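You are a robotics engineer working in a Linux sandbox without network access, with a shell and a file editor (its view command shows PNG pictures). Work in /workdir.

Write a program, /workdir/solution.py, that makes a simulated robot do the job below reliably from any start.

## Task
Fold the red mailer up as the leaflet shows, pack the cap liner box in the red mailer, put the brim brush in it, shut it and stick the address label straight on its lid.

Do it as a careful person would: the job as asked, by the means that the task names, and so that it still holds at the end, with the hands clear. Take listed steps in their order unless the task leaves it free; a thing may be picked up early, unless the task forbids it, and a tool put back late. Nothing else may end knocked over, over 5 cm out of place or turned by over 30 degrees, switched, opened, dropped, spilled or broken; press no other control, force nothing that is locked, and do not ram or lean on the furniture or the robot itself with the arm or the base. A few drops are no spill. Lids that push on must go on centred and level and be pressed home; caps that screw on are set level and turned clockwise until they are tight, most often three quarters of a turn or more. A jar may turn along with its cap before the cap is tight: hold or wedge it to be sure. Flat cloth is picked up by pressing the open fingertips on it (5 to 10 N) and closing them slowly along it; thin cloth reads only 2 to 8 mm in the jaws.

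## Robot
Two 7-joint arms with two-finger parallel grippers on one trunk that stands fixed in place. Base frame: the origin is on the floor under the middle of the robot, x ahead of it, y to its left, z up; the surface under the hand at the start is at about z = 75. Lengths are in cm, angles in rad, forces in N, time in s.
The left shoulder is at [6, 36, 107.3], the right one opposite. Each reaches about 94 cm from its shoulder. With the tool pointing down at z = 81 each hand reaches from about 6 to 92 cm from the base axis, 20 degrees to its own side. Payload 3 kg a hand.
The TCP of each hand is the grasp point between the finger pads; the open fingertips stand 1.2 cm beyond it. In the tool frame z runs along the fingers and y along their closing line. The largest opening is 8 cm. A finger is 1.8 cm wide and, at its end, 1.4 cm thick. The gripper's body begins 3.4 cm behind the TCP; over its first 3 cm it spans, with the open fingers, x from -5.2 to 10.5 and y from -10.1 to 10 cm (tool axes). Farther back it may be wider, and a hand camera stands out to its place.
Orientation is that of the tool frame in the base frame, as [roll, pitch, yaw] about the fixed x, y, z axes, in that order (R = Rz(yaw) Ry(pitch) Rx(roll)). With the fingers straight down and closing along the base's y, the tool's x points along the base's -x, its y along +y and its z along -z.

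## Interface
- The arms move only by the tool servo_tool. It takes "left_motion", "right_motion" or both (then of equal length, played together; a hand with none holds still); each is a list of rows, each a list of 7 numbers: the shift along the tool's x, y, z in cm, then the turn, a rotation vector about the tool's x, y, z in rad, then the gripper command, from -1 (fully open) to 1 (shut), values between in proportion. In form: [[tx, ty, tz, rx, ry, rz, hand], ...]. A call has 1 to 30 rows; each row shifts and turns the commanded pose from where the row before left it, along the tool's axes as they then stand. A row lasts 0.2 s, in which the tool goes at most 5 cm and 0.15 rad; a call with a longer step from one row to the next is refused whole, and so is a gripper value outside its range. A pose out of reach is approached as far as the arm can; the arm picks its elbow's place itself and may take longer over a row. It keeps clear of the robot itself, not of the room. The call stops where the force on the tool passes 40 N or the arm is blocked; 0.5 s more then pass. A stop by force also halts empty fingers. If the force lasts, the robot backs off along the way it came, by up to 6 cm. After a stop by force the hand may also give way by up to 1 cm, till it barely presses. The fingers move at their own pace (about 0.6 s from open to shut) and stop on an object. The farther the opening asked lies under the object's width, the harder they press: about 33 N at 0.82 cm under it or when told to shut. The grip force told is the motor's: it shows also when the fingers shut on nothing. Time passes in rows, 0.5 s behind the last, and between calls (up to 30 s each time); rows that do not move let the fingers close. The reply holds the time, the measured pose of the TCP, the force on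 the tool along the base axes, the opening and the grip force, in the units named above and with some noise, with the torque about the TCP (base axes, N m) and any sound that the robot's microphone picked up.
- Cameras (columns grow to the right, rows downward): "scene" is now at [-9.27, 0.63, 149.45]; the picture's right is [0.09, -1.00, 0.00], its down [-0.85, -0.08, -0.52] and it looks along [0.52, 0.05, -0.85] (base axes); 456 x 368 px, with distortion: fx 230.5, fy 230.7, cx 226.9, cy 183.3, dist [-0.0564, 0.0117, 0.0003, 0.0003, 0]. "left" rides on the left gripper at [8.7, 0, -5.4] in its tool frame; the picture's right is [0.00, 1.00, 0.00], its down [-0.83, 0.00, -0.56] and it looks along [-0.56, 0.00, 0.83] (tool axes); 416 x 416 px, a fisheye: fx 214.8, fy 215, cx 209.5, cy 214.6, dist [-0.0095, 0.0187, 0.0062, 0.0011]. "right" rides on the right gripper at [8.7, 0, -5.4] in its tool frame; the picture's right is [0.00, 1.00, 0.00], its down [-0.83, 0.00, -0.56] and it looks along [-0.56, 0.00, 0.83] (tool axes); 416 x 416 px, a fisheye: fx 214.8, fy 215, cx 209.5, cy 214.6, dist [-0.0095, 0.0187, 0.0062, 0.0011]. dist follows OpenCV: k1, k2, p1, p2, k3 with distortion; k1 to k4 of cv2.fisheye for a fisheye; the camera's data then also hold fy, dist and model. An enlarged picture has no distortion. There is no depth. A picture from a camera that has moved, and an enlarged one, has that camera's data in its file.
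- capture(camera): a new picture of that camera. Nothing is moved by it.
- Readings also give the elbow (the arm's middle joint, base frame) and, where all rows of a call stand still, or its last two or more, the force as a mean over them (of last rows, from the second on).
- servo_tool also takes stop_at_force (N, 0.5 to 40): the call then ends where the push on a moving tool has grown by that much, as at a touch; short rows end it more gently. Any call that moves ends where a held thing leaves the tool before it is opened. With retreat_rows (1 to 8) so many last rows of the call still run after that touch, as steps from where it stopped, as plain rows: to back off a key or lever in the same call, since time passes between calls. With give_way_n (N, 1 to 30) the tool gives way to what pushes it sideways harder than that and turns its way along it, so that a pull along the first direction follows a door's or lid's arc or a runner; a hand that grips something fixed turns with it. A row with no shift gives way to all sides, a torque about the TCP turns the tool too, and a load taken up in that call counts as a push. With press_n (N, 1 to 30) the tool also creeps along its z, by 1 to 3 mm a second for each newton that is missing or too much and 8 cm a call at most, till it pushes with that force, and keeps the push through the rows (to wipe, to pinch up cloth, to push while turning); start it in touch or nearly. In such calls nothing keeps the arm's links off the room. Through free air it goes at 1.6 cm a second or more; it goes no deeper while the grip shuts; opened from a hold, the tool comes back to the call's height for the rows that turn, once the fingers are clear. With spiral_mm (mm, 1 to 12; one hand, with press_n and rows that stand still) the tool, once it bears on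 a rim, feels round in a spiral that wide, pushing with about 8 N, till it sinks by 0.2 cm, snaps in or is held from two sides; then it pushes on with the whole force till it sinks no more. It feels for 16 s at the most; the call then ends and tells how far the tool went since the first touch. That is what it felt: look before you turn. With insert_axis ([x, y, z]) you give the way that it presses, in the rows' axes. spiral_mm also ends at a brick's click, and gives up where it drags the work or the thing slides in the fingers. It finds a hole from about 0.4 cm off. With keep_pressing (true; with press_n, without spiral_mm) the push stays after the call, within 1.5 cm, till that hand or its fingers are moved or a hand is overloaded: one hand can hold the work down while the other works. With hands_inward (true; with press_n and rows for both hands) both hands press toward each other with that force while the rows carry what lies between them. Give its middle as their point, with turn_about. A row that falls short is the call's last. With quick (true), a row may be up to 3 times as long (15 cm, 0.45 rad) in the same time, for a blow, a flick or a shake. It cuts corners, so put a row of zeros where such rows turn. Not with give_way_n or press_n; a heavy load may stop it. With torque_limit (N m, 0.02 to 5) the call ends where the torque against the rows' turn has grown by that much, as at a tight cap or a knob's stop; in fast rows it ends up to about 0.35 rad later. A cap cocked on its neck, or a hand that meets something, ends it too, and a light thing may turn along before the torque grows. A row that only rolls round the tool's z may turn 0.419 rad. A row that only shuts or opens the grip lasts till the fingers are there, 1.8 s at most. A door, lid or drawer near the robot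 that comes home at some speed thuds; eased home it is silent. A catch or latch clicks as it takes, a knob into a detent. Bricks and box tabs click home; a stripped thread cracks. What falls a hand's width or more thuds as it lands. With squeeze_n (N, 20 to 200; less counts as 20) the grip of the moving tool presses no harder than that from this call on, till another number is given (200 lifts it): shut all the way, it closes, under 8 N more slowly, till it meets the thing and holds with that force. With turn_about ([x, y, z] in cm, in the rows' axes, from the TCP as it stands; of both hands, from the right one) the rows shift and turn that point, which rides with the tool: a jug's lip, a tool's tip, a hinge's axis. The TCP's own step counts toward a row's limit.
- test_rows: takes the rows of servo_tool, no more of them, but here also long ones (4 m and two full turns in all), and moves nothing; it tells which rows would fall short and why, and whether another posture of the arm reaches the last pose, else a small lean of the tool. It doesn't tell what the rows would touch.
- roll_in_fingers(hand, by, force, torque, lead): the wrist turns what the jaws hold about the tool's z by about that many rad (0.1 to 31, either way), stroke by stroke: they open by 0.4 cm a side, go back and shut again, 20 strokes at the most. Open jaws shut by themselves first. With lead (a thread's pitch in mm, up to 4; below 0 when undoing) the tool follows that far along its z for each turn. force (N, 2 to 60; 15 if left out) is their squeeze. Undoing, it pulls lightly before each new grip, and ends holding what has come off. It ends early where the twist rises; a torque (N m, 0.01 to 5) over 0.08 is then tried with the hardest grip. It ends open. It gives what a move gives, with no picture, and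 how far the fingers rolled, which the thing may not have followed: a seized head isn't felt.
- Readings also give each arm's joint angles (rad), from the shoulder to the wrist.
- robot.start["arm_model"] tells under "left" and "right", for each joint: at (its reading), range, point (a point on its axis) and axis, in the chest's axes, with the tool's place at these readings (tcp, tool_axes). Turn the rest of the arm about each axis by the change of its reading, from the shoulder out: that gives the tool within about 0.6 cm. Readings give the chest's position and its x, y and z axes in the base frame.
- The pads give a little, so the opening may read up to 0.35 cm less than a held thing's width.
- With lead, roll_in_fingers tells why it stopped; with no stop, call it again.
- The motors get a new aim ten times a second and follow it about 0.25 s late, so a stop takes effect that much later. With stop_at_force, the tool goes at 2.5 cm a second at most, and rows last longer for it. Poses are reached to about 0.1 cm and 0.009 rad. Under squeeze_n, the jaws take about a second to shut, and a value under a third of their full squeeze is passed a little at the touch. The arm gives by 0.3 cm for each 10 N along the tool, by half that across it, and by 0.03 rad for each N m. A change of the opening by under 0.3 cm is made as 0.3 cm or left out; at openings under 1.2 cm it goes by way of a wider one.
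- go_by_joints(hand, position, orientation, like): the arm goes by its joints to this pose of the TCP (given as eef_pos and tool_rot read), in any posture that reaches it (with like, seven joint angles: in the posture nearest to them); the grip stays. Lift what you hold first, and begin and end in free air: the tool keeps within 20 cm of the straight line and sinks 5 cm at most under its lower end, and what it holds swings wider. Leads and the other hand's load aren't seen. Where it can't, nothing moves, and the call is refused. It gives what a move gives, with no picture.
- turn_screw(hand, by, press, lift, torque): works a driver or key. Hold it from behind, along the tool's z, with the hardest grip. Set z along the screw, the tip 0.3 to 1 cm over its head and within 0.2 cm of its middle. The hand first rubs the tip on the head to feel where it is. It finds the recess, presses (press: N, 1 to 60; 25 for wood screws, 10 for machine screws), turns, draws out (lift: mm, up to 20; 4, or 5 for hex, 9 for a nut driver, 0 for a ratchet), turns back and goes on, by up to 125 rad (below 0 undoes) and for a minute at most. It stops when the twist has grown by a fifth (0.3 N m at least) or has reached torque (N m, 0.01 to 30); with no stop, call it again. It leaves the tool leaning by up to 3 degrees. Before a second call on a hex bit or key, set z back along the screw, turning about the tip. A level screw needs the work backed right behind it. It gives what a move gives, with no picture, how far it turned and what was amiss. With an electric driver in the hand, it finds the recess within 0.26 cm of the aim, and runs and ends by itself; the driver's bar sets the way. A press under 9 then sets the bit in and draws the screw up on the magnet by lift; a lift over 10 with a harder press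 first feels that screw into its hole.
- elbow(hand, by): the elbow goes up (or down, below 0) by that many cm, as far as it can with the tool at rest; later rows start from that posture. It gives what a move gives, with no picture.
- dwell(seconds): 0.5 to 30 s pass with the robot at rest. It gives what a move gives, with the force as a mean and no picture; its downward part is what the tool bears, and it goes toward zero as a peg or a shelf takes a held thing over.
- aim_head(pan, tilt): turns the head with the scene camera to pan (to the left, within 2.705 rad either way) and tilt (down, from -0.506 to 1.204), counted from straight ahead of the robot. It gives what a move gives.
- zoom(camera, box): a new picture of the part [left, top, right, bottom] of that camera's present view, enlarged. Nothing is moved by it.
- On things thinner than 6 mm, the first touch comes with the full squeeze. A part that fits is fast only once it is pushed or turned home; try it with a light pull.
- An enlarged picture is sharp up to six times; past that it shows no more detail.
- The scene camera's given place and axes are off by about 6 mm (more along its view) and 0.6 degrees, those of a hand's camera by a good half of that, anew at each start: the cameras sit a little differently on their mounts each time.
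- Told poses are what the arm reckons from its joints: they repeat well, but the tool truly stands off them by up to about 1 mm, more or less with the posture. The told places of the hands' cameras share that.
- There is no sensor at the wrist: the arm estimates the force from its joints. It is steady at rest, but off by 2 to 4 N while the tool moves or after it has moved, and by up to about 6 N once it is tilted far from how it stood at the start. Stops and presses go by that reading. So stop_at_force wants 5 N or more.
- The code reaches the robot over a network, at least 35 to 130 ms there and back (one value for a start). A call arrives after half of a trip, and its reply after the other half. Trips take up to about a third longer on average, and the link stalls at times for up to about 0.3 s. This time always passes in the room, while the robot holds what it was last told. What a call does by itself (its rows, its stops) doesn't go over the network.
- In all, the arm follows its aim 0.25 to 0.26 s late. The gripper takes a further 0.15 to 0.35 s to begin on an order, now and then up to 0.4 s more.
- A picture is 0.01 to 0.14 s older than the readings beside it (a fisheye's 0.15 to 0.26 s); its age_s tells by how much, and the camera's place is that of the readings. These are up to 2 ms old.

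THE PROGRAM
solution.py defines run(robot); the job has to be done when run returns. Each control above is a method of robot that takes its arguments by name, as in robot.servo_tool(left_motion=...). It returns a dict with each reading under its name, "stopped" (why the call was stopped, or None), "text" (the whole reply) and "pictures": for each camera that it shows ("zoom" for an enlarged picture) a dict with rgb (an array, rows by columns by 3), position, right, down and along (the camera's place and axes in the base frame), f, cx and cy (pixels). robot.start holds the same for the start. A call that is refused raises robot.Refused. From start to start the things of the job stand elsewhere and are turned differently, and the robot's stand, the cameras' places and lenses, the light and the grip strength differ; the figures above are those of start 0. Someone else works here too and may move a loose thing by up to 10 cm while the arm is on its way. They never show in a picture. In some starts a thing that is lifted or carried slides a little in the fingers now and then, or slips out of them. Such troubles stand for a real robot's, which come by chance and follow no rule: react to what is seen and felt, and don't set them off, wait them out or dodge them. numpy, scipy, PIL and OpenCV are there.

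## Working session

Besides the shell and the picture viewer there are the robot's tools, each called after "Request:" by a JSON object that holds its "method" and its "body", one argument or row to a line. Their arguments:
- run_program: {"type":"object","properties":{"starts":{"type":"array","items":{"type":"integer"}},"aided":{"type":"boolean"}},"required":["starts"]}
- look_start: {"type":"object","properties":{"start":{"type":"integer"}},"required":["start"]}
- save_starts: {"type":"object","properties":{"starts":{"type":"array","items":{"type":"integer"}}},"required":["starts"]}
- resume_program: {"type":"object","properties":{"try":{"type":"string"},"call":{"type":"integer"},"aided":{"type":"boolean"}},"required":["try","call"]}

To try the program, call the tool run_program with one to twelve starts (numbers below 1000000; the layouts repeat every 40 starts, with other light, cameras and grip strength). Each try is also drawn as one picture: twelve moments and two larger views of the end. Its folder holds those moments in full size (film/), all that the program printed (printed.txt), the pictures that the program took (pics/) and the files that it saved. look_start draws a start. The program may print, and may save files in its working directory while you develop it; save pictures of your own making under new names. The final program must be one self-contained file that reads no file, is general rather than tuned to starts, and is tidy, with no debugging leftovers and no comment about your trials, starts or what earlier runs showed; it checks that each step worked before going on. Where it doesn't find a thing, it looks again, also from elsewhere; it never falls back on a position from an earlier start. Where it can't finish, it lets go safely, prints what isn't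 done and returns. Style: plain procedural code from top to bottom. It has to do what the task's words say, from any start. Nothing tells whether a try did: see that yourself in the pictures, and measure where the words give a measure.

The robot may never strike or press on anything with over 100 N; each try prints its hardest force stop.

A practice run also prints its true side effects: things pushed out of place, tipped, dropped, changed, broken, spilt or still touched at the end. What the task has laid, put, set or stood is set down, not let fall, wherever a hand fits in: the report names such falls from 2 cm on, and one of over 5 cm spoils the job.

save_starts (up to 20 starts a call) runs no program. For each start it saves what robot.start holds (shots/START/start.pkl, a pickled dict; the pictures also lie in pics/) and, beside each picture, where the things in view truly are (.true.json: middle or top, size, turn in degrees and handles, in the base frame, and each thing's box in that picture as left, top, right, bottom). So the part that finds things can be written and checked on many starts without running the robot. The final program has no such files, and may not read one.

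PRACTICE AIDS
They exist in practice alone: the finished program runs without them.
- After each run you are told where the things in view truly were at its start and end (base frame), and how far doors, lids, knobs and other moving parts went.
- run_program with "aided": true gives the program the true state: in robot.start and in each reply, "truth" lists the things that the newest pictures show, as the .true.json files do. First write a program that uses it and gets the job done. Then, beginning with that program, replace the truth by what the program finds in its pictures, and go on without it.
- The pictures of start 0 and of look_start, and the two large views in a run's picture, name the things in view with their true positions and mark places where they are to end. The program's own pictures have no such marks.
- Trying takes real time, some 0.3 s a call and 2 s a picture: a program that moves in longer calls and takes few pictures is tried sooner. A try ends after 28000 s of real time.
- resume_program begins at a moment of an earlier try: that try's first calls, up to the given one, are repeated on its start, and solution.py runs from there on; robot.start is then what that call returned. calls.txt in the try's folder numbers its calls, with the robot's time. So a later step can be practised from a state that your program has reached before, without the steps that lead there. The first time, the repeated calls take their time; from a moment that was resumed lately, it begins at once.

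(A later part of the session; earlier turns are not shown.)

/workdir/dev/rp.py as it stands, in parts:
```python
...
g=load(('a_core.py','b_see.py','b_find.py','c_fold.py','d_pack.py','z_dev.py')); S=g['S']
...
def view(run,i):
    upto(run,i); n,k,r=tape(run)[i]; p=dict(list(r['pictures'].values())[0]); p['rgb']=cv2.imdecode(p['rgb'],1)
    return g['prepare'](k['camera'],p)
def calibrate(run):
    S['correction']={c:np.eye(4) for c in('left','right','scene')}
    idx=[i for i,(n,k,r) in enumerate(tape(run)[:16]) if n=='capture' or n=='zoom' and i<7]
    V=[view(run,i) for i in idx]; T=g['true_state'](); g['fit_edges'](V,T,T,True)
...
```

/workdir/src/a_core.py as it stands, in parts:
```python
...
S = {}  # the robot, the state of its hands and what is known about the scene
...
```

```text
truly, at the start (base frame, cm): red mailer middle [58.3, 14.5, 75.1], turned -62.0 degrees; cap liner box middle [56.5, -19.8, 76.6], turned -91.0 degrees; red mailer inside top [58.6, 14.6, 75.3], turned -62.0 degrees; brim brush middle [49.0, -19.7, 76.7], turned -91.0 degrees; address label middle [67.5, -20.1, 83.3], turned -91.0 degrees; red mailer left back ear middle [60.3, 27.1, 75.1], turned to 0.0 degrees (shut 90.0, open 0.0); red mailer back wall middle [65.3, 18.2, 75.1], turned to -0.0 degrees (shut 90.0, open 0.0); red mailer left outer wall middle [52.9, 24.5, 75.1], turned to -0.0 degrees (shut 90.0, open 0.0); red mailer left wall top middle [51.3, 27.5, 75.1], turned to -0.0 degrees (shut 90.0, open 0.0); red mailer left lid wing middle [67.7, 30.2, 75.1], turned to 0.0 degrees (shut 90.0, open 0.0); red mailer lid middle [72.1, 21.9, 75.1], turned to -0.0 degrees (shut 90.0, open 0.0); red mailer left inner wall middle [49.7, 30.4, 75.1], turned to -0.0 degrees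 (shut 90.0, open 0.0); red mailer left front ear middle [46.6, 19.7, 75.1], turned to -0.0 degrees (shut 90.0, open 0.0); red mailer front wall middle [51.3, 10.7, 75.1], turned to 0.0 degrees (shut 90.0, open 0.0); red mailer right back ear middle [69.9, 9.2, 75.1], turned to 0.0 degrees (shut 90.0, open 0.0); red mailer tuck flap middle [78.7, 25.4, 75.1], turned to -0.0 degrees (shut 90.0, open 0.0)
truly, at the end (base frame, cm): address label middle [54.3, -26.0, 103.8], turned -179.0 degrees; label feeder middle [71.9, -20.1, 79.5], turned -91.0 degrees; parcel board middle [62.3, -19.9, 75.4], turned -91.0 degrees; red mailer left wall top middle [50.0, 22.8, 81.3], turned to 86.6 degrees (shut 90.0, open 0.0); red mailer left outer wall middle [50.0, 23.1, 78.2], turned to 89.6 degrees (shut 90.0, open 0.0); box lid middle [76.3, 50.8, 85.0], turned -88.0 degrees; red mailer left lid wing middle [50.2, 21.9, 78.8], turned to 91.7 degrees (shut 90.0, open 0.0); red mailer left inner wall middle [50.0, 22.4, 78.3], turned to 92.7 degrees (shut 90.0, open 0.0); cap brush middle [70.9, -42.8, 76.6], turned -62.0 degrees; baseball cap middle [79.4, 50.4, 82.4], its own corners [[66.5, 58.4, 78.8], [66.5, 44.1, 77.7], [87.3, 43.0, 81.0], [87.0, 56.6, 83.2]], 71% lying open; baseball cap middle [77.2, 51.4, 79.9], its own corners [[62.3, 57.9, 76.5], [63.3, 43.0, 76.3], [84.3, 43.8, 76.5], [90.0, 60.7, 81.2]], 68% lying open; baseball cap middle [76.9, 51.4, 79.6], its own corners [[63.3, 58.6, 75.6], [63.9, 43.2, 75.6], [84.7, 45.3, 76.4], [84.8, 58.8, 76.6]], 70% lying open; red mailer lid middle [50.2, 14.7, 81.0], turned to 91.5 degrees (shut 90.0, open 0.0); storage box middle [76.3, 50.8, 80.0], turned -88.0 degrees; red mailer front wall middle [45.2, 14.7,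 78.2], turned to 89.3 degrees (shut 90.0, open 0.0); red mailer tuck flap middle [45.5, 14.7, 78.1], turned to 88.1 degrees (shut 90.0, open 0.0)
truly, parts that move: red mailer left back ear turns from 90 (shut) to 0 (open) degrees: 0 at the start, -40 to 147.7 on the way, 89.4 at the end; red mailer back wall turns from 90 (shut) to 0 (open) degrees: -0 at the start, -0.1 to 152 on the way, 91.1 at the end; red mailer left outer wall turns from 90 (shut) to 0 (open) degrees: -0 at the start, -0.5 to 90.4 on the way, 89.6 at the end; red mailer left wall top turns from 90 (shut) to 0 (open) degrees: -0 at the start, -0.1 to 96.9 on the way, 86.6 at the end; red mailer left lid wing turns from 90 (shut) to 0 (open) degrees: 0 at the start, 0 to 157.8 on the way, 91.7 at the end; red mailer lid turns from 90 (shut) to 0 (open) degrees: -0 at the start, -75.1 to 91.5 on the way, 91.5 at the end; red mailer left inner wall turns from 90 (shut) to 0 (open) degrees: -0 at the start, -0 to 109.4 on the way, 92.7 at the end; red mailer left front ear turns from 90 (shut) to 0 (open) degrees: -0 at the start, -17.6 to 150.7 on the way, 89.4 at the end
Setback in trying to stick the label on: a hand could not go its way.
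The right hand is held up: a hand could not go its way.
The right hand is held up: a hand could not go its way.
The right arm keeps its posture.
Setback in trying to stick the label on: a hand could not go its way.
The right hand is held up: a hand could not go its way.
Stopped: the label cannot be found. Not done: stick the label on.

start 59: the program ran to its end; ended at 675 s after 425 calls; force stops 0; side effects: none; picture: runs/090_start59/film.png
truly, at the start (base frame, cm): red mailer middle [65.5, 15.6, 75.1], turned -86.0 degrees; cap liner box middle [68.3, -16.3, 76.6], turned -92.0 degrees; red mailer inside top [65.9, 15.7, 75.3], turned -86.0 degrees; brim brush middle [60.8, -16.1, 76.7], turned -92.0 degrees; address label middle [79.4, -16.6, 83.3], turned -92.0 degrees; parcel board middle [73.8, -16.5, 75.4], turned -92.0 degrees; red mailer right inner wall middle [66.7, -2.4, 75.1], turned to -0.0 degrees (shut 90.0, open 0.0); label feeder middle [83.4, -16.7, 79.5], turned -92.0 degrees; red mailer right wall top middle [66.5, 0.9, 75.1], turned to -0.0 degrees (shut 90.0, open 0.0); red mailer left front ear middle [57.0, 25.2, 75.1], turned to -0.0 degrees (shut 90.0, open 0.0); red mailer left outer wall middle [64.7, 27.0, 75.1], turned to -0.0 degrees (shut 90.0, open 0.0); red mailer front wall middle [57.6, 15.1, 75.1], turned to 0.0 degrees (shut 90.0, open 0.0); red mailer left wall top middle [64.4, 30.4, 75.1], turned to -0.0 degrees (shut 90.0, open 0.0); red mailer left inner wall middle [64.2, 33.7, 75.1], turned to -0.0 degrees (shut 90.0, open 0.0); red mailer right front ear middle [58.4, 5.0, 75.1], turned to -0.0 degrees (shut 90.0, open 0.0); red mailer right outer wall middle [66.3, 4.3, 75.1], turned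 to -0.0 degrees (shut 90.0, open 0.0)
truly, at the end (base frame, cm): red mailer middle [58.0, 18.7, 75.1], turned -87.0 degrees; address label middle [58.2, 16.1, 81.2], turned -87.0 degrees; red mailer right wall top middle [58.5, 10.7, 81.2], turned to 94.7 degrees (shut 90.0, open 0.0); red mailer left wall top middle [57.6, 26.7, 81.3], turned to 89.7 degrees (shut 90.0, open 0.0); red mailer right front ear middle [55.7, 10.6, 78.1], turned to 89.4 degrees (shut 90.0, open 0.0); red mailer right outer wall middle [58.5, 10.4, 78.2], turned to 89.6 degrees (shut 90.0, open 0.0); red mailer left outer wall middle [57.6, 27.1, 78.2], turned to 89.5 degrees (shut 90.0, open 0.0); red mailer right lid wing middle [58.6, 11.6, 78.8], turned to 91.6 degrees (shut 90.0, open 0.0); red mailer right inner wall middle [58.4, 11.1, 78.2], turned to 84.6 degrees (shut 90.0, open 0.0); red mailer left inner wall middle [57.6, 26.3, 78.3], turned to 89.6 degrees (shut 90.0, open 0.0); red mailer lid middle [58.1, 18.7, 81.0], turned to 91.5 degrees (shut 90.0, open 0.0); red mailer front wall middle [53.1, 18.5, 78.2], turned to 89.2 degrees (shut 90.0, open 0.0); red mailer tuck flap middle [53.4, 18.5, 78.1], turned to 88.1 degrees (shut 90.0, open 0.0); red mailer back wall middle [62.9, 19.0, 78.2], turned to 91.2 degrees (shut 90.0, open 0.0); parcel board middle [73.8, -16.5, 75.4], turned -92.0 degrees; label feeder middle [83.4, -16.7, 79.5], turned -92.0 degrees
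truly, parts that move: red mailer right inner wall turns from 90 (shut) to 0 (open) degrees: -0 at the start, -0 to 110.6 on the way, 84.6 at the end; red mailer right wall top turns from 90 (shut) to 0 (open) degrees: -0 at the start, -0.2 to 99.3 on the way, 94.7 at the end; red mailer left front ear turns from 90 (shut) to 0 (open) degrees: -0 at the start, -25.1 to 151.7 on the way, 89.4 at the end; red mailer left outer wall turns from 90 (shut) to 0 (open) degrees: -0 at the start, -0 to 90.4 on the way, 89.5 at the end; red mailer front wall turns from 90 (shut) to 0 (open) degrees: 0 at the start, 0 to 147.3 on the way, 89.2 at the end; red mailer left wall top turns from 90 (shut) to 0 (open) degrees: -0 at the start, -0 to 97.1 on the way, 89.7 at the end; red mailer left inner wall turns from 90 (shut) to 0 (open) degrees: -0 at the start, -0 to 110.8 on the way, 89.6 at the end; red mailer right front ear turns from 90 (shut) to 0 (open) degrees: -0 at the start, -25.1 to 150.2 on the way, 89.4 at the end
The mailer is folded, packed, shut and labelled.

start 60: the program ran to its end; ended at 772 s after 500 calls; force stops 1, the hardest at 40 N; side effects: none; picture: runs/090_start60/film.png
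truly, at the start (base frame, cm): red mailer middle [56.0, 14.3, 75.1], turned -59.0 degrees; cap liner box middle [62.1, -17.6, 76.6], turned -91.0 degrees; red mailer inside top [56.3, 14.5, 75.3], turned -59.0 degrees; brim brush middle [54.6, -17.5, 76.7], turned -91.0 degrees; address label middle [73.2, -17.7, 83.3], turned -91.0 degrees; red mailer left outer wall middle [50.0, 24.1, 75.1], turned to -0.0 degrees (shut 90.0, open 0.0); red mailer left back ear middle [57.4, 27.0, 75.1], turned to 0.0 degrees (shut 90.0, open 0.0); red mailer left wall top middle [48.3, 27.0, 75.1], turned to -0.0 degrees (shut 90.0, open 0.0); red mailer left inner wall middle [46.6, 29.8, 75.1], turned to -0.0 degrees (shut 90.0, open 0.0); red mailer left front ear middle [44.0, 18.9, 75.1], turned to -0.0 degrees (shut 90.0, open 0.0); red mailer left lid wing middle [64.5, 30.5, 75.1], turned to 0.0 degrees (shut 90.0, open 0.0); red mailer back wall middle [62.8, 18.5, 75.1], turned to -0.0 degrees (shut 90.0, open 0.0); red mailer lid middle [69.4, 22.5, 75.1], turned to -0.0 degrees (shut 90.0, open 0.0); red mailer front wall middle [49.2, 10.2, 75.1], turned to 0.0 degrees (shut 90.0, open 0.0); label feeder middle [77.2, -17.8, 79.5], turned -91.0 degrees; red mailer right back ear middle [67.9, 9.7, 75.1], turned to 0.0 degrees (shut 90.0, open 0.0)
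truly, at the end (base frame, cm): address label middle [51.6, 14.8, 81.2], turned -89.0 degrees; red mailer left wall top middle [51.2, 25.6, 81.3], turned to 88.7 degrees (shut 90.0, open 0.0); red mailer right wall top middle [51.5, 9.5, 81.3], turned to 83.0 degrees (shut 90.0, open 0.0); red mailer left outer wall middle [51.2, 25.9, 78.2], turned to 89.5 degrees (shut 90.0, open 0.0); red mailer right front ear middle [48.7, 9.5, 78.1], turned to 89.4 degrees (shut 90.0, open 0.0); red mailer left lid wing middle [51.3, 24.7, 78.8], turned to 91.3 degrees (shut 90.0, open 0.0); red mailer right outer wall middle [51.5, 9.2, 78.2], turned to 89.6 degrees (shut 90.0, open 0.0); red mailer left inner wall middle [51.2, 25.2, 78.3], turned to 90.6 degrees (shut 90.0, open 0.0); red mailer right lid wing middle [51.7, 10.4, 78.8], turned to 90.9 degrees (shut 90.0, open 0.0); red mailer right inner wall middle [51.5, 9.9, 78.4], turned to 96.2 degrees (shut 90.0, open 0.0); red mailer lid middle [51.4, 17.5, 81.0], turned to 91.5 degrees (shut 90.0, open 0.0); red mailer front wall middle [46.4, 17.4, 78.2], turned to 89.2 degrees (shut 90.0, open 0.0); red mailer tuck flap middle [46.7, 17.4, 78.1], turned to 88.1 degrees (shut 90.0, open 0.0); red mailer back wall middle [56.2, 17.7, 78.2], turned to 91.2 degrees (shut 90.0, open 0.0); parcel board middle [67.5, -17.7, 75.4], turned -91.0 degrees; label feeder middle [77.1, -17.8, 79.5], turned -91.0 degrees
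truly, parts that move: red mailer left outer wall turns from 90 (shut) to 0 (open) degrees: -0 at the start, -0 to 90.4 on the way, 89.5 at the end; red mailer left back ear turns from 90 (shut) to 0 (open) degrees: 0 at the start, -45.3 to 147.9 on the way, 89.4 at the end; red mailer left wall top turns from 90 (shut) to 0 (open) degrees: -0 at the start, -0 to 97.5 on the way, 88.7 at the end; red mailer left inner wall turns from 90 (shut) to 0 (open) degrees: -0 at the start, -0 to 108.7 on the way, 90.6 at the end; red mailer left front ear turns from 90 (shut) to 0 (open) degrees: -0 at the start, -21.3 to 154.1 on the way, 89.4 at the end; red mailer left lid wing turns from 90 (shut) to 0 (open) degrees: 0 at the start, 0 to 157.8 on the way, 91.3 at the end; red mailer back wall turns from 90 (shut) to 0 (open) degrees: -0 at the start, -0 to 153.6 on the way, 91.2 at the end; red mailer lid turns from 90 (shut) to 0 (open) degrees: -0 at the start, -76.7 to 91.5 on the way, 91.5 at the end
Setback in trying to pack the cap liner box: the liner has been moved.
The mailer is folded, packed, shut and labelled.

start 62: the program ran to its end; ended at 714 s after 459 calls; force stops 1, the hardest at 40 N; side effects: none; picture: runs/090_start62/film.png
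truly, at the start (base frame, cm): red mailer middle [48.9, 15.1, 75.1], turned -78.0 degrees; cap liner box middle [51.9, -17.3, 76.6], turned -82.0 degrees; red mailer inside top [49.3, 15.2, 75.3], turned -78.0 degrees; brim brush middle [44.5, -18.3, 76.7], turned -82.0 degrees; address label middle [62.9, -15.8, 83.3], turned -82.0 degrees; label feeder middle [66.9, -15.2, 79.5], turned -82.0 degrees; parcel board middle [57.4, -16.5, 75.4], turned -82.0 degrees; red mailer left back ear middle [54.4, 26.6, 75.1], turned to 0.0 degrees (shut 90.0, open 0.0); red mailer back wall middle [56.7, 16.7, 75.1], turned to -0.0 degrees (shut 90.0, open 0.0); red mailer left outer wall middle [46.5, 26.2, 75.1], turned to -0.0 degrees (shut 90.0, open 0.0); red mailer left wall top middle [45.8, 29.5, 75.1], turned to -0.0 degrees (shut 90.0, open 0.0); red mailer left lid wing middle [62.3, 27.5, 75.1], turned to 0.0 degrees (shut 90.0, open 0.0); red mailer lid middle [64.3, 18.3, 75.1], turned to -0.0 degrees (shut 90.0, open 0.0); red mailer left front ear middle [39.1, 23.4, 75.1], turned to -0.0 degrees (shut 90.0, open 0.0); red mailer front wall middle [41.1, 13.4, 75.1], turned to 0.0 degrees (shut 90.0, open 0.0); red mailer left inner wall middle [45.1, 32.8, 75.1], turned to -0.0 degrees (shut 90.0, open 0.0)
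truly, at the end (base frame, cm): red mailer middle [51.6, 17.1, 75.1], turned -90.0 degrees; address label middle [51.7, 14.3, 81.2], turned -90.0 degrees; red mailer left wall top middle [51.6, 25.1, 81.3], turned to 89.2 degrees (shut 90.0, open 0.0); red mailer right wall top middle [51.6, 9.1, 81.2], turned to 94.7 degrees (shut 90.0, open 0.0); red mailer right front ear middle [48.8, 9.1, 78.1], turned to 89.4 degrees (shut 90.0, open 0.0); red mailer left outer wall middle [51.6, 25.4, 78.2], turned to 89.5 degrees (shut 90.0, open 0.0); red mailer right outer wall middle [51.6, 8.7, 78.2], turned to 89.6 degrees (shut 90.0, open 0.0); red mailer left lid wing middle [51.8, 24.3, 78.8], turned to 90.9 degrees (shut 90.0, open 0.0); red mailer right lid wing middle [51.8, 10.0, 78.8], turned to 91.7 degrees (shut 90.0, open 0.0); red mailer left inner wall middle [51.6, 24.7, 78.3], turned to 90.1 degrees (shut 90.0, open 0.0); red mailer right inner wall middle [51.6, 9.5, 78.2], turned to 84.6 degrees (shut 90.0, open 0.0); red mailer lid middle [51.6, 17.1, 81.0], turned to 91.5 degrees (shut 90.0, open 0.0); red mailer front wall middle [46.7, 17.1, 78.2], turned to 89.2 degrees (shut 90.0, open 0.0); red mailer tuck flap middle [47.0, 17.1, 78.1], turned to 88.1 degrees (shut 90.0, open 0.0); parcel board middle [57.4, -16.5, 75.4], turned -82.0 degrees; red mailer back wall middle [56.4, 17.1, 78.2], turned to 91.2 degrees (shut 90.0, open 0.0)
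truly, parts that move: red mailer left back ear turns from 90 (shut) to 0 (open) degrees: 0 at the start, -44 to 147.9 on the way, 89.4 at the end; red mailer back wall turns from 90 (shut) to 0 (open) degrees: -0 at the start, -0 to 153.2 on the way, 91.2 at the end; red mailer left outer wall turns from 90 (shut) to 0 (open) degrees: -0 at the start, -0 to 90.4 on the way, 89.5 at the end; red mailer left wall top turns from 90 (shut) to 0 (open) degrees: -0 at the start, -0 to 96.6 on the way, 89.2 at the end; red mailer left lid wing turns from 90 (shut) to 0 (open) degrees: 0 at the start, -0.1 to 157 on the way, 90.9 at the end; red mailer lid turns from 90 (shut) to 0 (open) degrees: -0 at the start, -75.6 to 91.5 on the way, 91.5 at the end; red mailer left front ear turns from 90 (shut) to 0 (open) degrees: -0 at the start, -22.8 to 150.6 on the way, 89.4 at the end; red mailer front wall turns from 90 (shut) to 0 (open) degrees: 0 at the start, 0 to 146.5 on the way, 89.2 at the end
The mailer is folded, packed, shut and labelled.
```

```bash
cd /workdir; ./sm 090 5 | cut -c1-260
```

```text
== 090_start41 430 731.0 s  looks<.8: 
  la.81 li.86 br.84 li.78 li.80 Pli0.84 0.16 br.86 br.84 br.79 Pbr0.7 0.67   found #388 label q-0.01 la.85 la.80 la.24 la.45  press:4
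liner [-0.49,0.41,2.00] -0.0 brush [0.00,0.20,3.80] -0.0 label [2.60,0.05,6.20] 1.0 F=89 B=91 lid=92 tuck=88 Lw=92 Lf=89 Lb=89 
== 090_start43 151 223.0 s  looks<.8: #40 q0.57 #66 q0.59 #92 q0.57 #117 q0.57 #143 q0.64 
SETBACK #40 the mailer is not seen as it was expected look:595 < look_before_touching:610 < lift_front:975 < crease_walls:1093
SETBACK #66 the mailer is not seen as it was expected look:595 < look_before_touching:610 < lift_front:975 < crease_walls:1093
SETBACK #92 the mailer is not seen as it was expected look:595 < look_before_touching:610 < lift_front:975 < crease_walls:1093
SETBACK #117 the mailer is not seen as it was expected look:595 < look_before_touching:610 < lift_front:975 < crease_walls:1093
SETBACK #143 the mailer is not seen as it was expected look:595 < look_before_touching:610 < lift_front:975 < crease_walls:1093
  la.82  press:0
liner [32.92,6.86,2.50] 1.0 brush [33.17,-0.59,2.60] 1.0 label [32.69,17.92,8.30] 1.0 F=0 B=-0 lid=0 Lw=0 Lf=0 Lb=0 Lo=0 Lt=0 Li 
== 090_start44 442 705.4 s  looks<.8: 
  la.84 li.86 br.84 li.78 li.81 Pli0.84 0.15 br.87 br.86 br.83 Pbr0.69 0.71   found #400 label q-0.02 la.87 la.82 la.21 la.49  press:3
liner [-0.49,0.51,2.00] 2.0 brush [-0.30,0.11,3.80] 1.0 label [2.70,0.15,6.20] 1.0 F=89 B=91 lid=92 tuck=88 Lw=91 Lf=89 Lb=89 
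== 090_start48 482 796.8 s  looks<.8: 
  !! 115 right hand out of reach, approached as far as the arm can row 18 (row 18: the arm would meet the other arm; short by 0.8 cm and 0.017 rad)
SETBACK #115 a hand could not go its way move:198 < go:205 < fold_ears:1150 < prepare_side:1282
  la.84 li.87 br.85 li.56 li.49 Pli0.81 0.13 br.88 br.87 br.83 Pbr0.67 0.7   found #440 label q-0.01 la.86 la.82 la.24 la.50  press:3
liner [0.75,0.65,2.00] -2.0 brush [-0.08,0.31,3.80] 1.0 label [2.63,0.32,6.25] -0.0 F=89 B=91 lid=92 tuck=88 Lw=91 Lf=89 Lb=89 
== 090_start49 443 729.9 s  looks<.8: 
  la.82 li.84 br.86 li.76 li.85 Pli0.87 0.11 br.87 br.87 br.83 Pbr0.75 0.66 la.01 la.87 la.81 la.24 la.53  press:3
liner [-0.20,0.50,2.00] 0.0 brush [-0.20,0.30,3.80] 0.0 label [2.90,0.40,6.20] 1.0 F=89 B=91 lid=92 tuck=88 Lw=91 Lf=89 Lb=89 
== 090_start52 460 715.4 s  looks<.8: #262 q0.74 
  la.83 li.86 br.87 li.63 li.56 Pli0.84 0.14 br.88 br.89 br.86 Pbr0.71 0.69   found #418 label q-0.01 la.87 la.83 la.22 la.46  press:3
liner [0.59,0.61,2.00] -2.0 brush [0.20,0.20,3.80] 0.0 label [2.59,0.45,6.20] 0.0 F=89 B=91 lid=92 tuck=88 Lw=90 Lf=89 Lb=89 
== 090_start54 446 715.3 s  looks<.8: 
  la.83 li.86 br.85 li.77 li.82 Pli0.87 0.15 br.85 br.88 br.83 Pbr0.77 0.65 la.02 la.86 la.82 la.25 la.48  press:3
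liner [-0.59,0.61,2.00] -0.0 brush [-0.19,0.40,3.80] -0.0 label [2.60,0.05,6.25] 1.0 F=89 B=91 lid=92 tuck=88 Lw=91 Lf=89 Lb=89 
== 090_start56 441 738.7 s  looks<.8: #225 q0.74 
  la.84 li.85 br.85 li.76 li.81 Pli0.86 0.13 br.88 br.87 br.85 Pbr0.73 0.64 la.01 la.86 la.82 la.20 la.48  press:3
liner [-0.30,0.70,2.00] 1.0 brush [0.10,0.30,3.80] 0.0 label [2.60,0.20,6.20] 0.0 F=89 B=91 lid=92 tuck=88 Lw=91 Lf=89 Lb=89 
== 090_start57 478 779.1 s  looks<.8: 
  STOP 411 stopped in row 2 (right hand): the force on the tool passed its limit at 40 N (the readings are from after the
  !! 418 right hand out of reach, approached as far as the arm can row 12 (row 12: joint 6, 7 at its end (1 is at the shoulder); short by 1.1 cm and 0
  !! 423 right hand out of reach, approached as far as the arm can row 4 (row 4: joint 6, 7 at its end (1 is at the shoulder); short by 0.9 cm and 0.0
  !! 425 right hand out of reach, approached as far as the arm can row 5 (row 5: joint 6, 7 at its end (1 is at the shoulder); short by 0.5 cm and 0.0
SETBACK #425 a hand could not go its way move:198 < go:205 < stick_label:1632 < apply_label:1658
  la.85 li.86 br.87 li.75 li.77 Pli0.86 0.15 br.88 br.86 br.84 Pbr0.72 0.76   found #399 label q-0.02 la.87 la.81 la.25   found #455 label q-0.10 la.50 la.53 la.49 SETBACK #478 the label cannot be found take_label:1588 < apply_label:1657 < carry_out:1730 < run
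liner [-0.49,0.71,2.00] 1.0 brush [0.01,0.40,3.80] -0.0 label [40.77,3.39,28.70] -91.0 F=89 B=91 lid=92 tuck=88 Lw=92 Lf=89 Lb=89 
== 090_start59 425 675.4 s  looks<.8: 
  la.84 li.85 br.88 li.78 li.79 Pli0.87 0.16 br.88 br.88 br.85 Pbr0.76 0.65   found #383 label q-0.01 la.86 la.81 la.23 la.48  press:3
liner [-0.86,0.75,2.00] 1.0 brush [0.02,0.40,3.80] -1.0 label [2.61,0.06,6.20] -0.0 F=89 B=91 lid=92 tuck=88 Lw=90 Lf=89 Lb=89 
== 090_start60 500 771.8 s  looks<.8: 
  STOP 157 stopped in row 6 (left hand): the force on the tool passed its limit at 40 N (the readings are from after the 
SETBACK #332 the liner has been moved pick:1511 < pack:1563 < <lambda>:1712 < carry_out:1730
  la.85 li.85 br.84 li.78 li.60 li.70 br.86 li.71 br.83 li.59 li.45 Pli0.79 0.19 br.87 br.88 br.84 Pbr0.62 0.73 la.03 la.88 la.81 la.22 la.45  press:3
liner [0.21,0.50,2.00] -0.0 brush [-0.10,0.20,3.80] -0.0 label [2.70,0.25,6.20] -0.0 F=89 B=91 lid=92 tuck=88 Lw=91 Lf=89 Lb=89 
== 090_start62 459 714.3 s  looks<.8: 
  STOP 203 stopped in row 4 (right hand): the force on the tool passed its limit at 40 N (the readings are from after the
  la.80 li.83 br.86 li.76 li.84 Pli0.84 0.16 br.88 br.84 br.79 Pbr0.69 0.71   found #417 label q-0.03 la.84 la.82 la.20 la.42  press:3
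liner [-0.70,0.70,2.00] 0.0 brush [0.00,0.40,3.80] -1.0 label [2.80,0.10,6.20] 0.0 F=89 B=91 lid=92 tuck=88 Lw=91 Lf=89 Lb=89 
16:56:56
```

```bash
cd /workdir; head -30 runs/090_start43/log.txt | cut -c1-200; echo; grep -n "== stick" -A30 runs/090_start57/log.txt | cut -c1-230
```

```text
  look #15 q0.92 e[-0.1,-0.0]-1 
  found #20 label q0.82 [0.30,-0.01,0.18]-0.5
edge 34.8 board -2.1
== stand the front and back walls upright 0 18.1
[at -2.6 -1.6 -112] #20 d[-0.04,0.04]0.7 
  look #25 q0.89 e[-0.0,-0.0]-1 
  look #32 q0.90 e[-0.1,-0.1]-0 
[at 2.8 0.2 -85] #32 d[-0.05,0.08]0.2 
[hold] #35 L[-6.0,4.4,0.6] f[2,-4,23] w7.96 d[-0.05,0.08]0.2 
  look #40 q0.57 e[-0.3,-0.2]0 
SETBACK #40 the mailer is not seen as it was expected look:595 < look_before_touching:610 < lift_front:975 < crease_walls:1093
[state] #40 L[-6.0,4.4,0.6] f[2,-4,24] w7.96 R[5.6,-10.1,-0.3] f[0,-1,1] w5.58 d[-0.05,0.08]0.2 
  look #53 q0.92 e[-0.1,-0.1]-0 
  look #58 q0.91 e[-0.1,-0.1]-0 
== stand the front and back walls upright 1 75.5
[at 2.8 0.3 -85] #58 d[-0.06,0.13]0.3 
[hold] #61 L[-6.0,4.4,0.5] f[1,-5,23] w8.0 d[-0.06,0.13]0.3 
  look #66 q0.59 e[-0.3,-0.3]0 
SETBACK #66 the mailer is not seen as it was expected look:595 < look_before_touching:610 < lift_front:975 < crease_walls:1093
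[state] #66 L[-6.0,4.4,0.5] f[1,-5,23] w8.0 R[5.6,-10.2,-0.3] f[0,-0,1] w5.58 d[-0.06,0.13]0.3 
  look #79 q0.92 e[-0.1,-0.1]-0 
  look #84 q0.91 e[-0.1,-0.1]-0 
== stand the front and back walls upright 2 115.4
[at 2.9 0.4 -85] #84 d[-0.08,0.09]0.4 
[hold] #87 L[-5.9,4.3,0.6] f[1,-6,23] w7.96 d[-0.08,0.09]0.4 
  look #92 q0.57 e[-0.3,-0.3]0 
SETBACK #92 the mailer is not seen as it was expected look:595 < look_before_touching:610 < lift_front:975 < crease_walls:1093
[state] #92 L[-5.9,4.3,0.6] f[1,-6,23] w7.96 R[5.6,-10.3,-0.2] f[1,-1,0] w5.58 d[-0.08,0.19]0.4 
  look #105 q0.92 e[-0.0,-0.0]-0 
  look #110 q0.91 e[-0.0,-0.0]-0 

107:== stick the label on 0 654.6
108-  look #399 q0.98 e[0.1,-0.0]0 lid=92(-7) Lf=89(-9) 
109-  found #399 label q-0.02 [-32.07,-13.19,-1.70]-14.0
110-  found #404 label q0.87 [0.12,0.12,0.18]-0.5
111-  found #408 label q0.81 [0.04,0.04,0.18]-0.5
112-  STOP 411 stopped in row 2 (right hand): the force on the tool passed its limit at 40 N (the readings are from after the
113-[nipped] #412 R[35.0,14.2,9.4] f[-1,5,4] w0.02 d[-0.03,-0.11]-0.0 
114-[peeled] #414 R[35.0,12.6,22.4] f[-0,2,-2] w0.04 d[-0.03,-0.11]-0.0 
115-  found #417 label q0.25 [0.09,2.01,-11.52]-7.5
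116-  !! 418 right hand out of reach, approached as far as the arm can row 12 (row 12: joint 6, 7 at its end (1 is at the shoulder); short by 1.1 cm and 0.017 rad)
117-  look #422 q0.93 e[0.1,-0.1]0 lid=92(-8) Lf=89(-8) 
118-  !! 423 right hand out of reach, approached as far as the arm can row 4 (row 4: joint 6, 7 at its end (1 is at the shoulder); short by 0.9 cm and 0.017 rad)
119-  !! 425 right hand out of reach, approached as far as the arm can row 5 (row 5: joint 6, 7 at its end (1 is at the shoulder); short by 0.5 cm and 0.017 rad)
120-SETBACK #425 a hand could not go its way move:198 < go:205 < stick_label:1632 < apply_label:1658
121-[state] #425 L[-2.7,5.6,14.9] f[0,-1,3] w7.77 R[3.0,-1.3,11.0] f[-2,-2,-2] w0.04 d[-0.05,-0.07]-0.1 
122-  !! 428 right hand out of reach, approached as far as the arm can row 3 (row 3: joint 6, 7 at its end (1 is at the shoulder); short by 1.1 cm and 0.017 rad)
123-  !! 429 right hand out of reach, approached as far as the arm can row 3 (row 3: joint 6, 7 at its end (1 is at the shoulder); short by 2.4 cm and 0.017 rad)
124-  !! 431 right hand out of reach, approached as far as the arm can row 2 (row 2: joint 6, 7 at its end (1 is at the shoulder); short by 3.9 cm and 0.017 rad)
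125-  !! 433 right hand out of reach, approached as far as the arm can row 3 (row 3: joint 6, 7 at its end (1 is at the shoulder); short by 1.9 cm and 0.105 rad)
126-SETBACK #433 a hand could not go its way move:198 < view_from_around:619 < find_mailer:637 < carry_out:1725
127-[state] #433 L[-28.6,-1.5,32.1] f[1,-1,1] w7.77 R[7.1,-3.8,26.6] f[-1,4,-3] w2.21 d[-0.05,-0.07]-0.1 
128-  !! 437 right hand out of reach, approached as far as the arm can row 2 (row 2: joint 6, 7 at its end (1 is at the shoulder); short by 0.8 cm and 0.017 rad)
129-  look #446 q0.97 e[0.2,-0.0]-180 Lf=89(-8) 
130-  look #451 q0.97 e[0.1,0.0]180 Lf=89(-9) 
131:== stick the label on 2 740.2
132-  look #455 q0.97 e[0.1,0.0]180 Lf=89(-10) 
133-  found #455 label q-0.10 [-21.59,4.67,-11.35]168.0
134-  found #460 label q0.50 [4.10,14.54,-12.47]-175.5
135-  found #465 label q0.53 [-5.69,19.18,-20.42]-89.5
136-  found #470 label q0.49 [-15.50,0.90,-20.47]-87.0
137-SETBACK #478 the label cannot be found take_label:1588 < apply_label:1657 < carry_out:1730 < run:1748
138-[state] #478 L[31.1,3.5,31.8] f[-1,3,3] w7.77 R[-44.8,-3.8,31.8] f[2,-2,-1] w8.0 d[-0.01,0.14]-180.0 
139-END liner [-0.49,0.71,2.00] 1.0
140-END brush [0.01,0.40,3.80] -0.0
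141-END label [40.77,3.39,28.70] -91.0
142-END F=89 B=91 lid=92 tuck=88 Lw=92 Lf=89 Lb=89 Lo=90 Lt=87 Li=93 Rw=91 Rf=89 Rb=89 Ro=90 Rt=95 Ri=84
```

```bash
cd /workdir; cat dev/rp.py | head -60; ls runs/090_start43/pics | head -30; cat dev/tr.py
```

```text
"""views from a tape, with the calibration of that run"""
from vt import *
import time
g=load(('a_core.py','b_see.py','b_find.py','c_fold.py','d_pack.py','z_dev.py')); S=g['S']
_t={}
def tape(run):
    if run not in _t:
        T=[]; f=open(glob.glob(f'/workdir/runs/{run}*/tape.pkl')[0],'rb')
        while 1:
            try: T.append(pickle.load(f))
            except EOFError: break
        _t.clear(); _t[run]=T
    return _t[run]
def upto(run,i):
    g['TRUTH'].clear()
    for n,k,r in tape(run)[:i+1]:
        g['take_truth'](r)
        if 'left_eef_pos' in r: last=r
    S.update(at={},force={},width={},elbow={},swivel={},clicks=0); g['read'](last)
def view(run,i):
    upto(run,i); n,k,r=tape(run)[i]; p=dict(list(r['pictures'].values())[0]); p['rgb']=cv2.imdecode(p['rgb'],1)
    return g['prepare'](k['camera'],p)
def calibrate(run):
    S['correction']={c:np.eye(4) for c in('left','right','scene')}
    idx=[i for i,(n,k,r) in enumerate(tape(run)[:16]) if n=='capture' or n=='zoom' and i<7]
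    V=[view(run,i) for i in idx]; T=g['true_state'](); g['fit_edges'](V,T,T,True)
def ortho(v,F,half,cell):
    a=np.arange(-half,half,cell); Y,X=np.meshgrid(-a,a,indexing='ij')
    px=g['project'](v,g['apply'](F,np.stack([X,Y,0*X],-1))); im=g['sample'](v['rgb'],px); b=g['sample'](v['blind'],px,1)
    im=(255*(im/255.)**.55).astype(np.uint8); im[b>.5]//=3
    return im
000_left.json
000_left.png
000_right.json
000_right.png
000_scene.json
000_scene.png
004_left.json
004_left.png
005_right.json
005_right.png
006_zoom.json
006_zoom.png
009_left.json
009_left.png
010_right.json
010_right.png
011_zoom.json
011_zoom.png
015_left.json
015_left.png
016_right.json
016_right.png
017_zoom.json
017_zoom.png
022_right.json
022_right.png
023_zoom.json
023_zoom.png
027_left.json
027_left.png
import pickle,sys,glob
run,a,b,names=sys.argv[1],int(sys.argv[2]),int(sys.argv[3]),sys.argv[4:]
f=open(glob.glob(f'/workdir/runs/{run}*/tape.pkl')[0],'rb'); i=0
while i<=b:
    n,k,r=pickle.load(f)
    if i>=a and n not in('capture','zoom'):
        t={x['name']:x for x in r.get('truth') or []}
        print(i,n[:5],r.get('time'),*[f"{h[0].upper()}{[round(x,1) for x in r[h+'_eef_pos']]}w{r[h+'_width']}f{[round(x) for x in r[h+'_wrist_force']]}".replace(' ','') for h in('left','right') if h+'_motion' in k or n!='servo_tool'],*[f"{t[x]['centre']}y{t[x]['yaw']}t{t[x].get('tilt')}".replace(' ','') for x in names if x in t])
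    i+=1
```

```bash
cd /workdir/dev; cat > show.py <<'E'
"""show.py RUN call : the three views of a look with the fitted outline's points"""
from rp import *
import sys
run,i=sys.argv[1],int(sys.argv[2]); S['tipped']=False
calibrate(run); V=[view(run,k) for k in (i-2,i-1,i)]; T=g['true_state']()
st,q=g['fit_edges'](V,T,T); print(q,S['fit'][1],(st-T).round(1)[:6]); ims=[]
for v in V:
    fr=g['panel_frames'](*g['unpack'](st)); p,o,px,out=g['outline_points'](v,fr,3); off=g['edge_offsets'](v,px,out,3)
    im=(255*(v['rgb']/255.)**.55).astype(np.uint8); im[v['blind']>.5]//=2; s=500/im.shape[0]; im=cv2.resize(im,None,fx=s,fy=s)
    for a,b in zip(px,off): cv2.circle(im,tuple(int(x*s) for x in a),2,(0,255,0) if abs(b)<1.6 else (255,255,0) if b==b else (0,128,255),-1)
    print(v['camera'],len(px),(np.abs(off)<1.6).sum(),np.isnan(off).sum()); ims.append(im)
cv2.imwrite('/tmp/v.png',np.hstack(ims)[...,::-1])
E
python show.py 090_start43 40
```

```text
0.5760233918128655 342 [-0.2 -0.2  0.4 -1.1  1.3 -1.1]
left 146 20 126
right 128 119 8
scene 69 56 13
```

View /tmp/v.png

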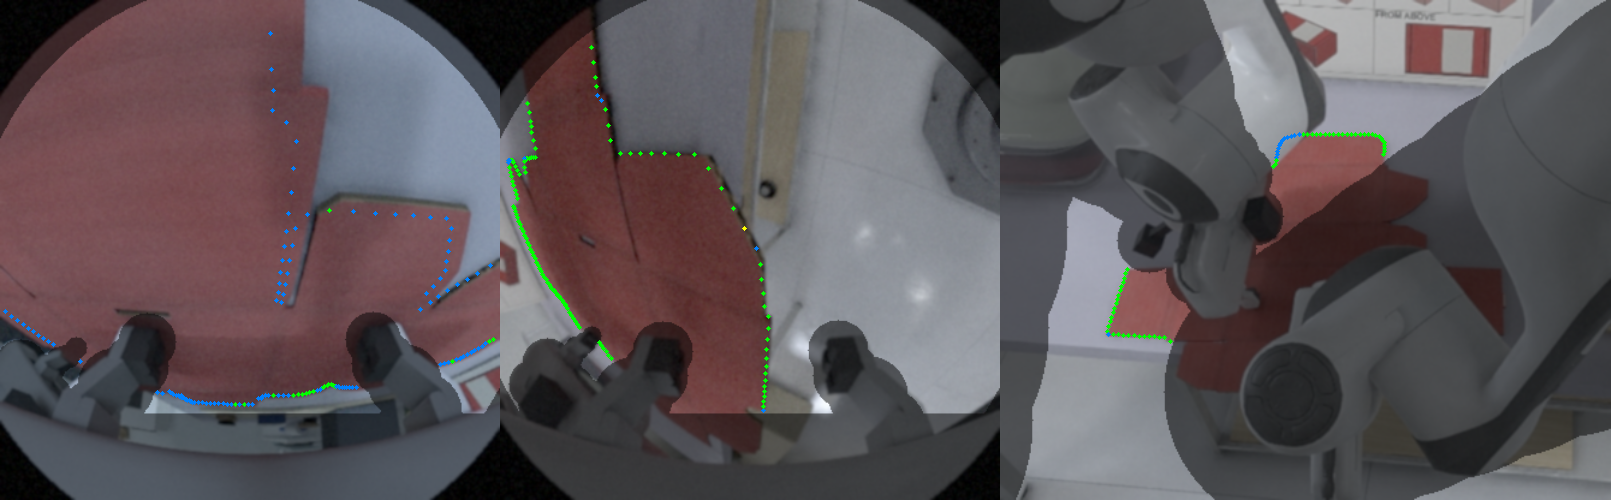

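```bash
cd /workdir; for d in runs/08[3-6]_* runs/090_*; do grep -m1 -A1 '^\[hold\]' $d/log.txt | tail -1 | grep -oE 'q0\.[0-9]+' | tr '\n' ' '; done; echo; for d in runs/08[56]_* runs/090_*; do grep -B1 -E 'look #[0-9]+ q0\.[0-7]' $d/log.txt | grep -v '^--' | cut -c1-70 | sed "s/^/${d:5} /"; done | grep -v start43 | head -40; cd dev; cat > /tmp/m.py <<'E'
import sys; sys.path.insert(0,'/workdir/dev')
from rp import *
for run in ('090_start43','090_start44','090_start41'):
    S['tipped']=False; calibrate(run)
    from scipy.spatial.transform import Rotation as R
    c={k:v.copy() for k,v in S['correction'].items()}
    print(run,{k:(v[:3,3].round(2),np.degrees(R.from_matrix(v[:3,:3]).as_rotvec()).round(2)) for k,v in c.items()})
    if '43' in run:
        V=[view(run,k) for k in (38,39,40)]; T=g['true_state'](); print(g['fit_edges'](V,T,T,True)[1])
        print({k:(v[:3,3].round(2),np.degrees(R.from_matrix(v[:3,:3]).as_rotvec()).round(2)) for k,v in S['correction'].items()})
E
python /tmp/m.py
```

```text
q0.89 q0.91 q0.94 q0.90 q0.92 q0.91 q0.94 q0.90 q0.93 q0.95 q0.95 q0.91 q0.91 q0.91 q0.91 q0.92 q0.91 q0.96 q0.92 q0.94 q0.90 q0.92 q0.95 q0.89 q0.90 q0.91 q0.94 q0.95 q0.92 q0.57 q0.87 q0.91 q0.91 q0.90 q0.93 q0.92 q0.92 q0.93 q0.90 q0.90 
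085_start51   !! 56 right hand out of reach, approached as far as the arm can row 
085_start51   look #63 q0.78 e[-0.1,0.1]0 F=33(+23) B=12(-12) lid=1 Lf=1(+9) Rf=-0
085_start51   look #68 q0.74 e[0.0,-0.0]0 F=33(+22) B=12(-14) Lf=1(+12) Rf=-0(+11)
085_start51   look #101 q0.80 e[-0.0,0.2]-0 F=33(+20) B=10(-11) lid=1 Lf=1(+9) Rf=
085_start51   look #106 q0.74 e[0.1,0.0]-0 F=33(+17) B=10(-12) Lf=1(+13) Rf=-0(+10
085_start51   !! 133 right hand out of reach, approached as far as the arm can row
085_start51   look #140 q0.78 e[-0.0,0.1]0 F=33(+21) B=11(-12) lid=1 Lf=1(+8) Rf=-
085_start51   look #145 q0.72 e[0.1,0.0]0 F=33(+20) B=11(-13) Lf=1(+11) Rf=-0(+10)
085_start51   !! 171 right hand out of reach, approached as far as the arm can row
085_start51   look #178 q0.79 e[-0.1,0.2]0 F=33(+20) B=11(-11) lid=1 Lf=1(+11) Rf=
085_start51   look #183 q0.74 e[0.1,0.1]0 F=33(+18) B=11(-13) Lf=1(+13) Rf=-0(+10)
085_start73 [press] #222 R[7.8,-1.1,1.9] f[2,-5,13] w1.35 d[-0.07,0.53]-0.6 Rt=83 
085_start73   look #228 q0.73 e[0.0,0.2]-1 lid=-0(-6) 
085_start93 [press] #220 R[7.8,-1.2,1.8] f[2,-3,9] w1.25 d[-0.06,0.58]0.7 Rt=89 Ri
085_start93   look #226 q0.78 e[0.3,0.0]-1 
086_start40 [press] #239 R[7.8,-1.2,1.8] f[6,-0,9] w1.27 d[0.09,0.73]0.2 Rt=89 Ri=
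086_start40   look #245 q0.74 e[0.1,0.2]-1 
086_start70 [press] #257 R[7.9,-1.2,1.8] f[1,-3,9] w1.29 d[0.05,0.55]-0.3 B=90 Rt=
086_start70   look #263 q0.75 e[0.0,0.1]-1 lid=-1(-4) 
086_start72 [press] #251 R[7.9,-1.2,1.8] f[3,-2,11] w1.31 d[0.04,0.62]0.1 B=90 Rt=
086_start72   look #257 q0.75 e[0.0,0.1]-0 lid=-0(-5) 
086_start82 [press] #239 R[7.8,-1.0,1.8] f[3,-4,10] w1.26 d[-0.08,0.58]-0.0 tuck=-
086_start82   look #245 q0.76 e[0.1,0.0]-1 
086_start91 == roll the left wall over its ears 1 347.3
086_start91   look #210 q0.78 e[0.2,-0.1]-0 Lt=52(+33) Li=38(+44) 
086_start91 == roll the left wall over its ears 2 472.2
086_start91   look #286 q0.76 e[0.1,-0.1]-1 Lt=31(+54) Li=70(+18) Rf=86(-9) 
086_start91 [grab] #289 R[5.4,-4.9,4.2] f[-2,-3,2] w0.29 d[-0.09,-0.03]-0.2 F=90 B
086_start91   look #293 q0.78 e[0.2,0.0]-0 Lt=31(+55) Li=70(+21) Rf=86(-10) 
090_start52 [press] #256 R[7.8,-1.2,1.8] f[4,-3,13] w1.33 d[-0.03,0.51]-0.1 Rt=86 
090_start52   look #262 q0.74 e[0.2,0.2]-0 lid=-0(-5) 
090_start56 [press] #219 R[7.8,-1.1,1.8] f[2,-4,10] w1.31 d[0.04,0.62]-0.0 B=90 Rt
090_start56   look #225 q0.74 e[0.3,0.1]-1 lid=0(-6) 
090_start43 {'left': (array([-0.31,  0.45,  0.26]), array([-0.06, -0.09,  0.29])), 'right': (array([0.03, 0.1 , 0.41]), array([-0.24, -0.12,  0.5 ])), 'scene': (array([-0.13, -0.16,  0.42]), array([-0.24, -0.04,  0.29]))}
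0.5953079178885631
{'left': (array([-0.51,  0.31,  0.48]), array([-0.17, -0.06,  0.24])), 'right': (array([-0.01,  0.06,  0.64]), array([-0.08, -0.22,  0.48])), 'scene': (array([-0.1 , -0.2 ,  0.66]), array([-0.31,  0.01,  0.37]))}
090_start44 {'left': (array([ 0.08,  0.43, -0.85]), array([-0.18,  0.11,  0.14])), 'right': (array([-0.36,  0.12, -0.43]), array([-0.02,  0.2 , -0.51])), 'scene': (array([-0.27, -0.43, -1.04]), array([-0.15,  0.25,  0.32]))}
090_start41 {'left': (array([-0.22, -0.04, -0.83]), array([-0.11,  0.04, -0.51])), 'right': (array([-0.33, -0.01, -0.1 ]), array([-0.1 ,  0.48, -0.26])), 'scene': (array([ 0.15, -0.18, -0.72]), array([-0.11,  0.38,  0.26]))}
```

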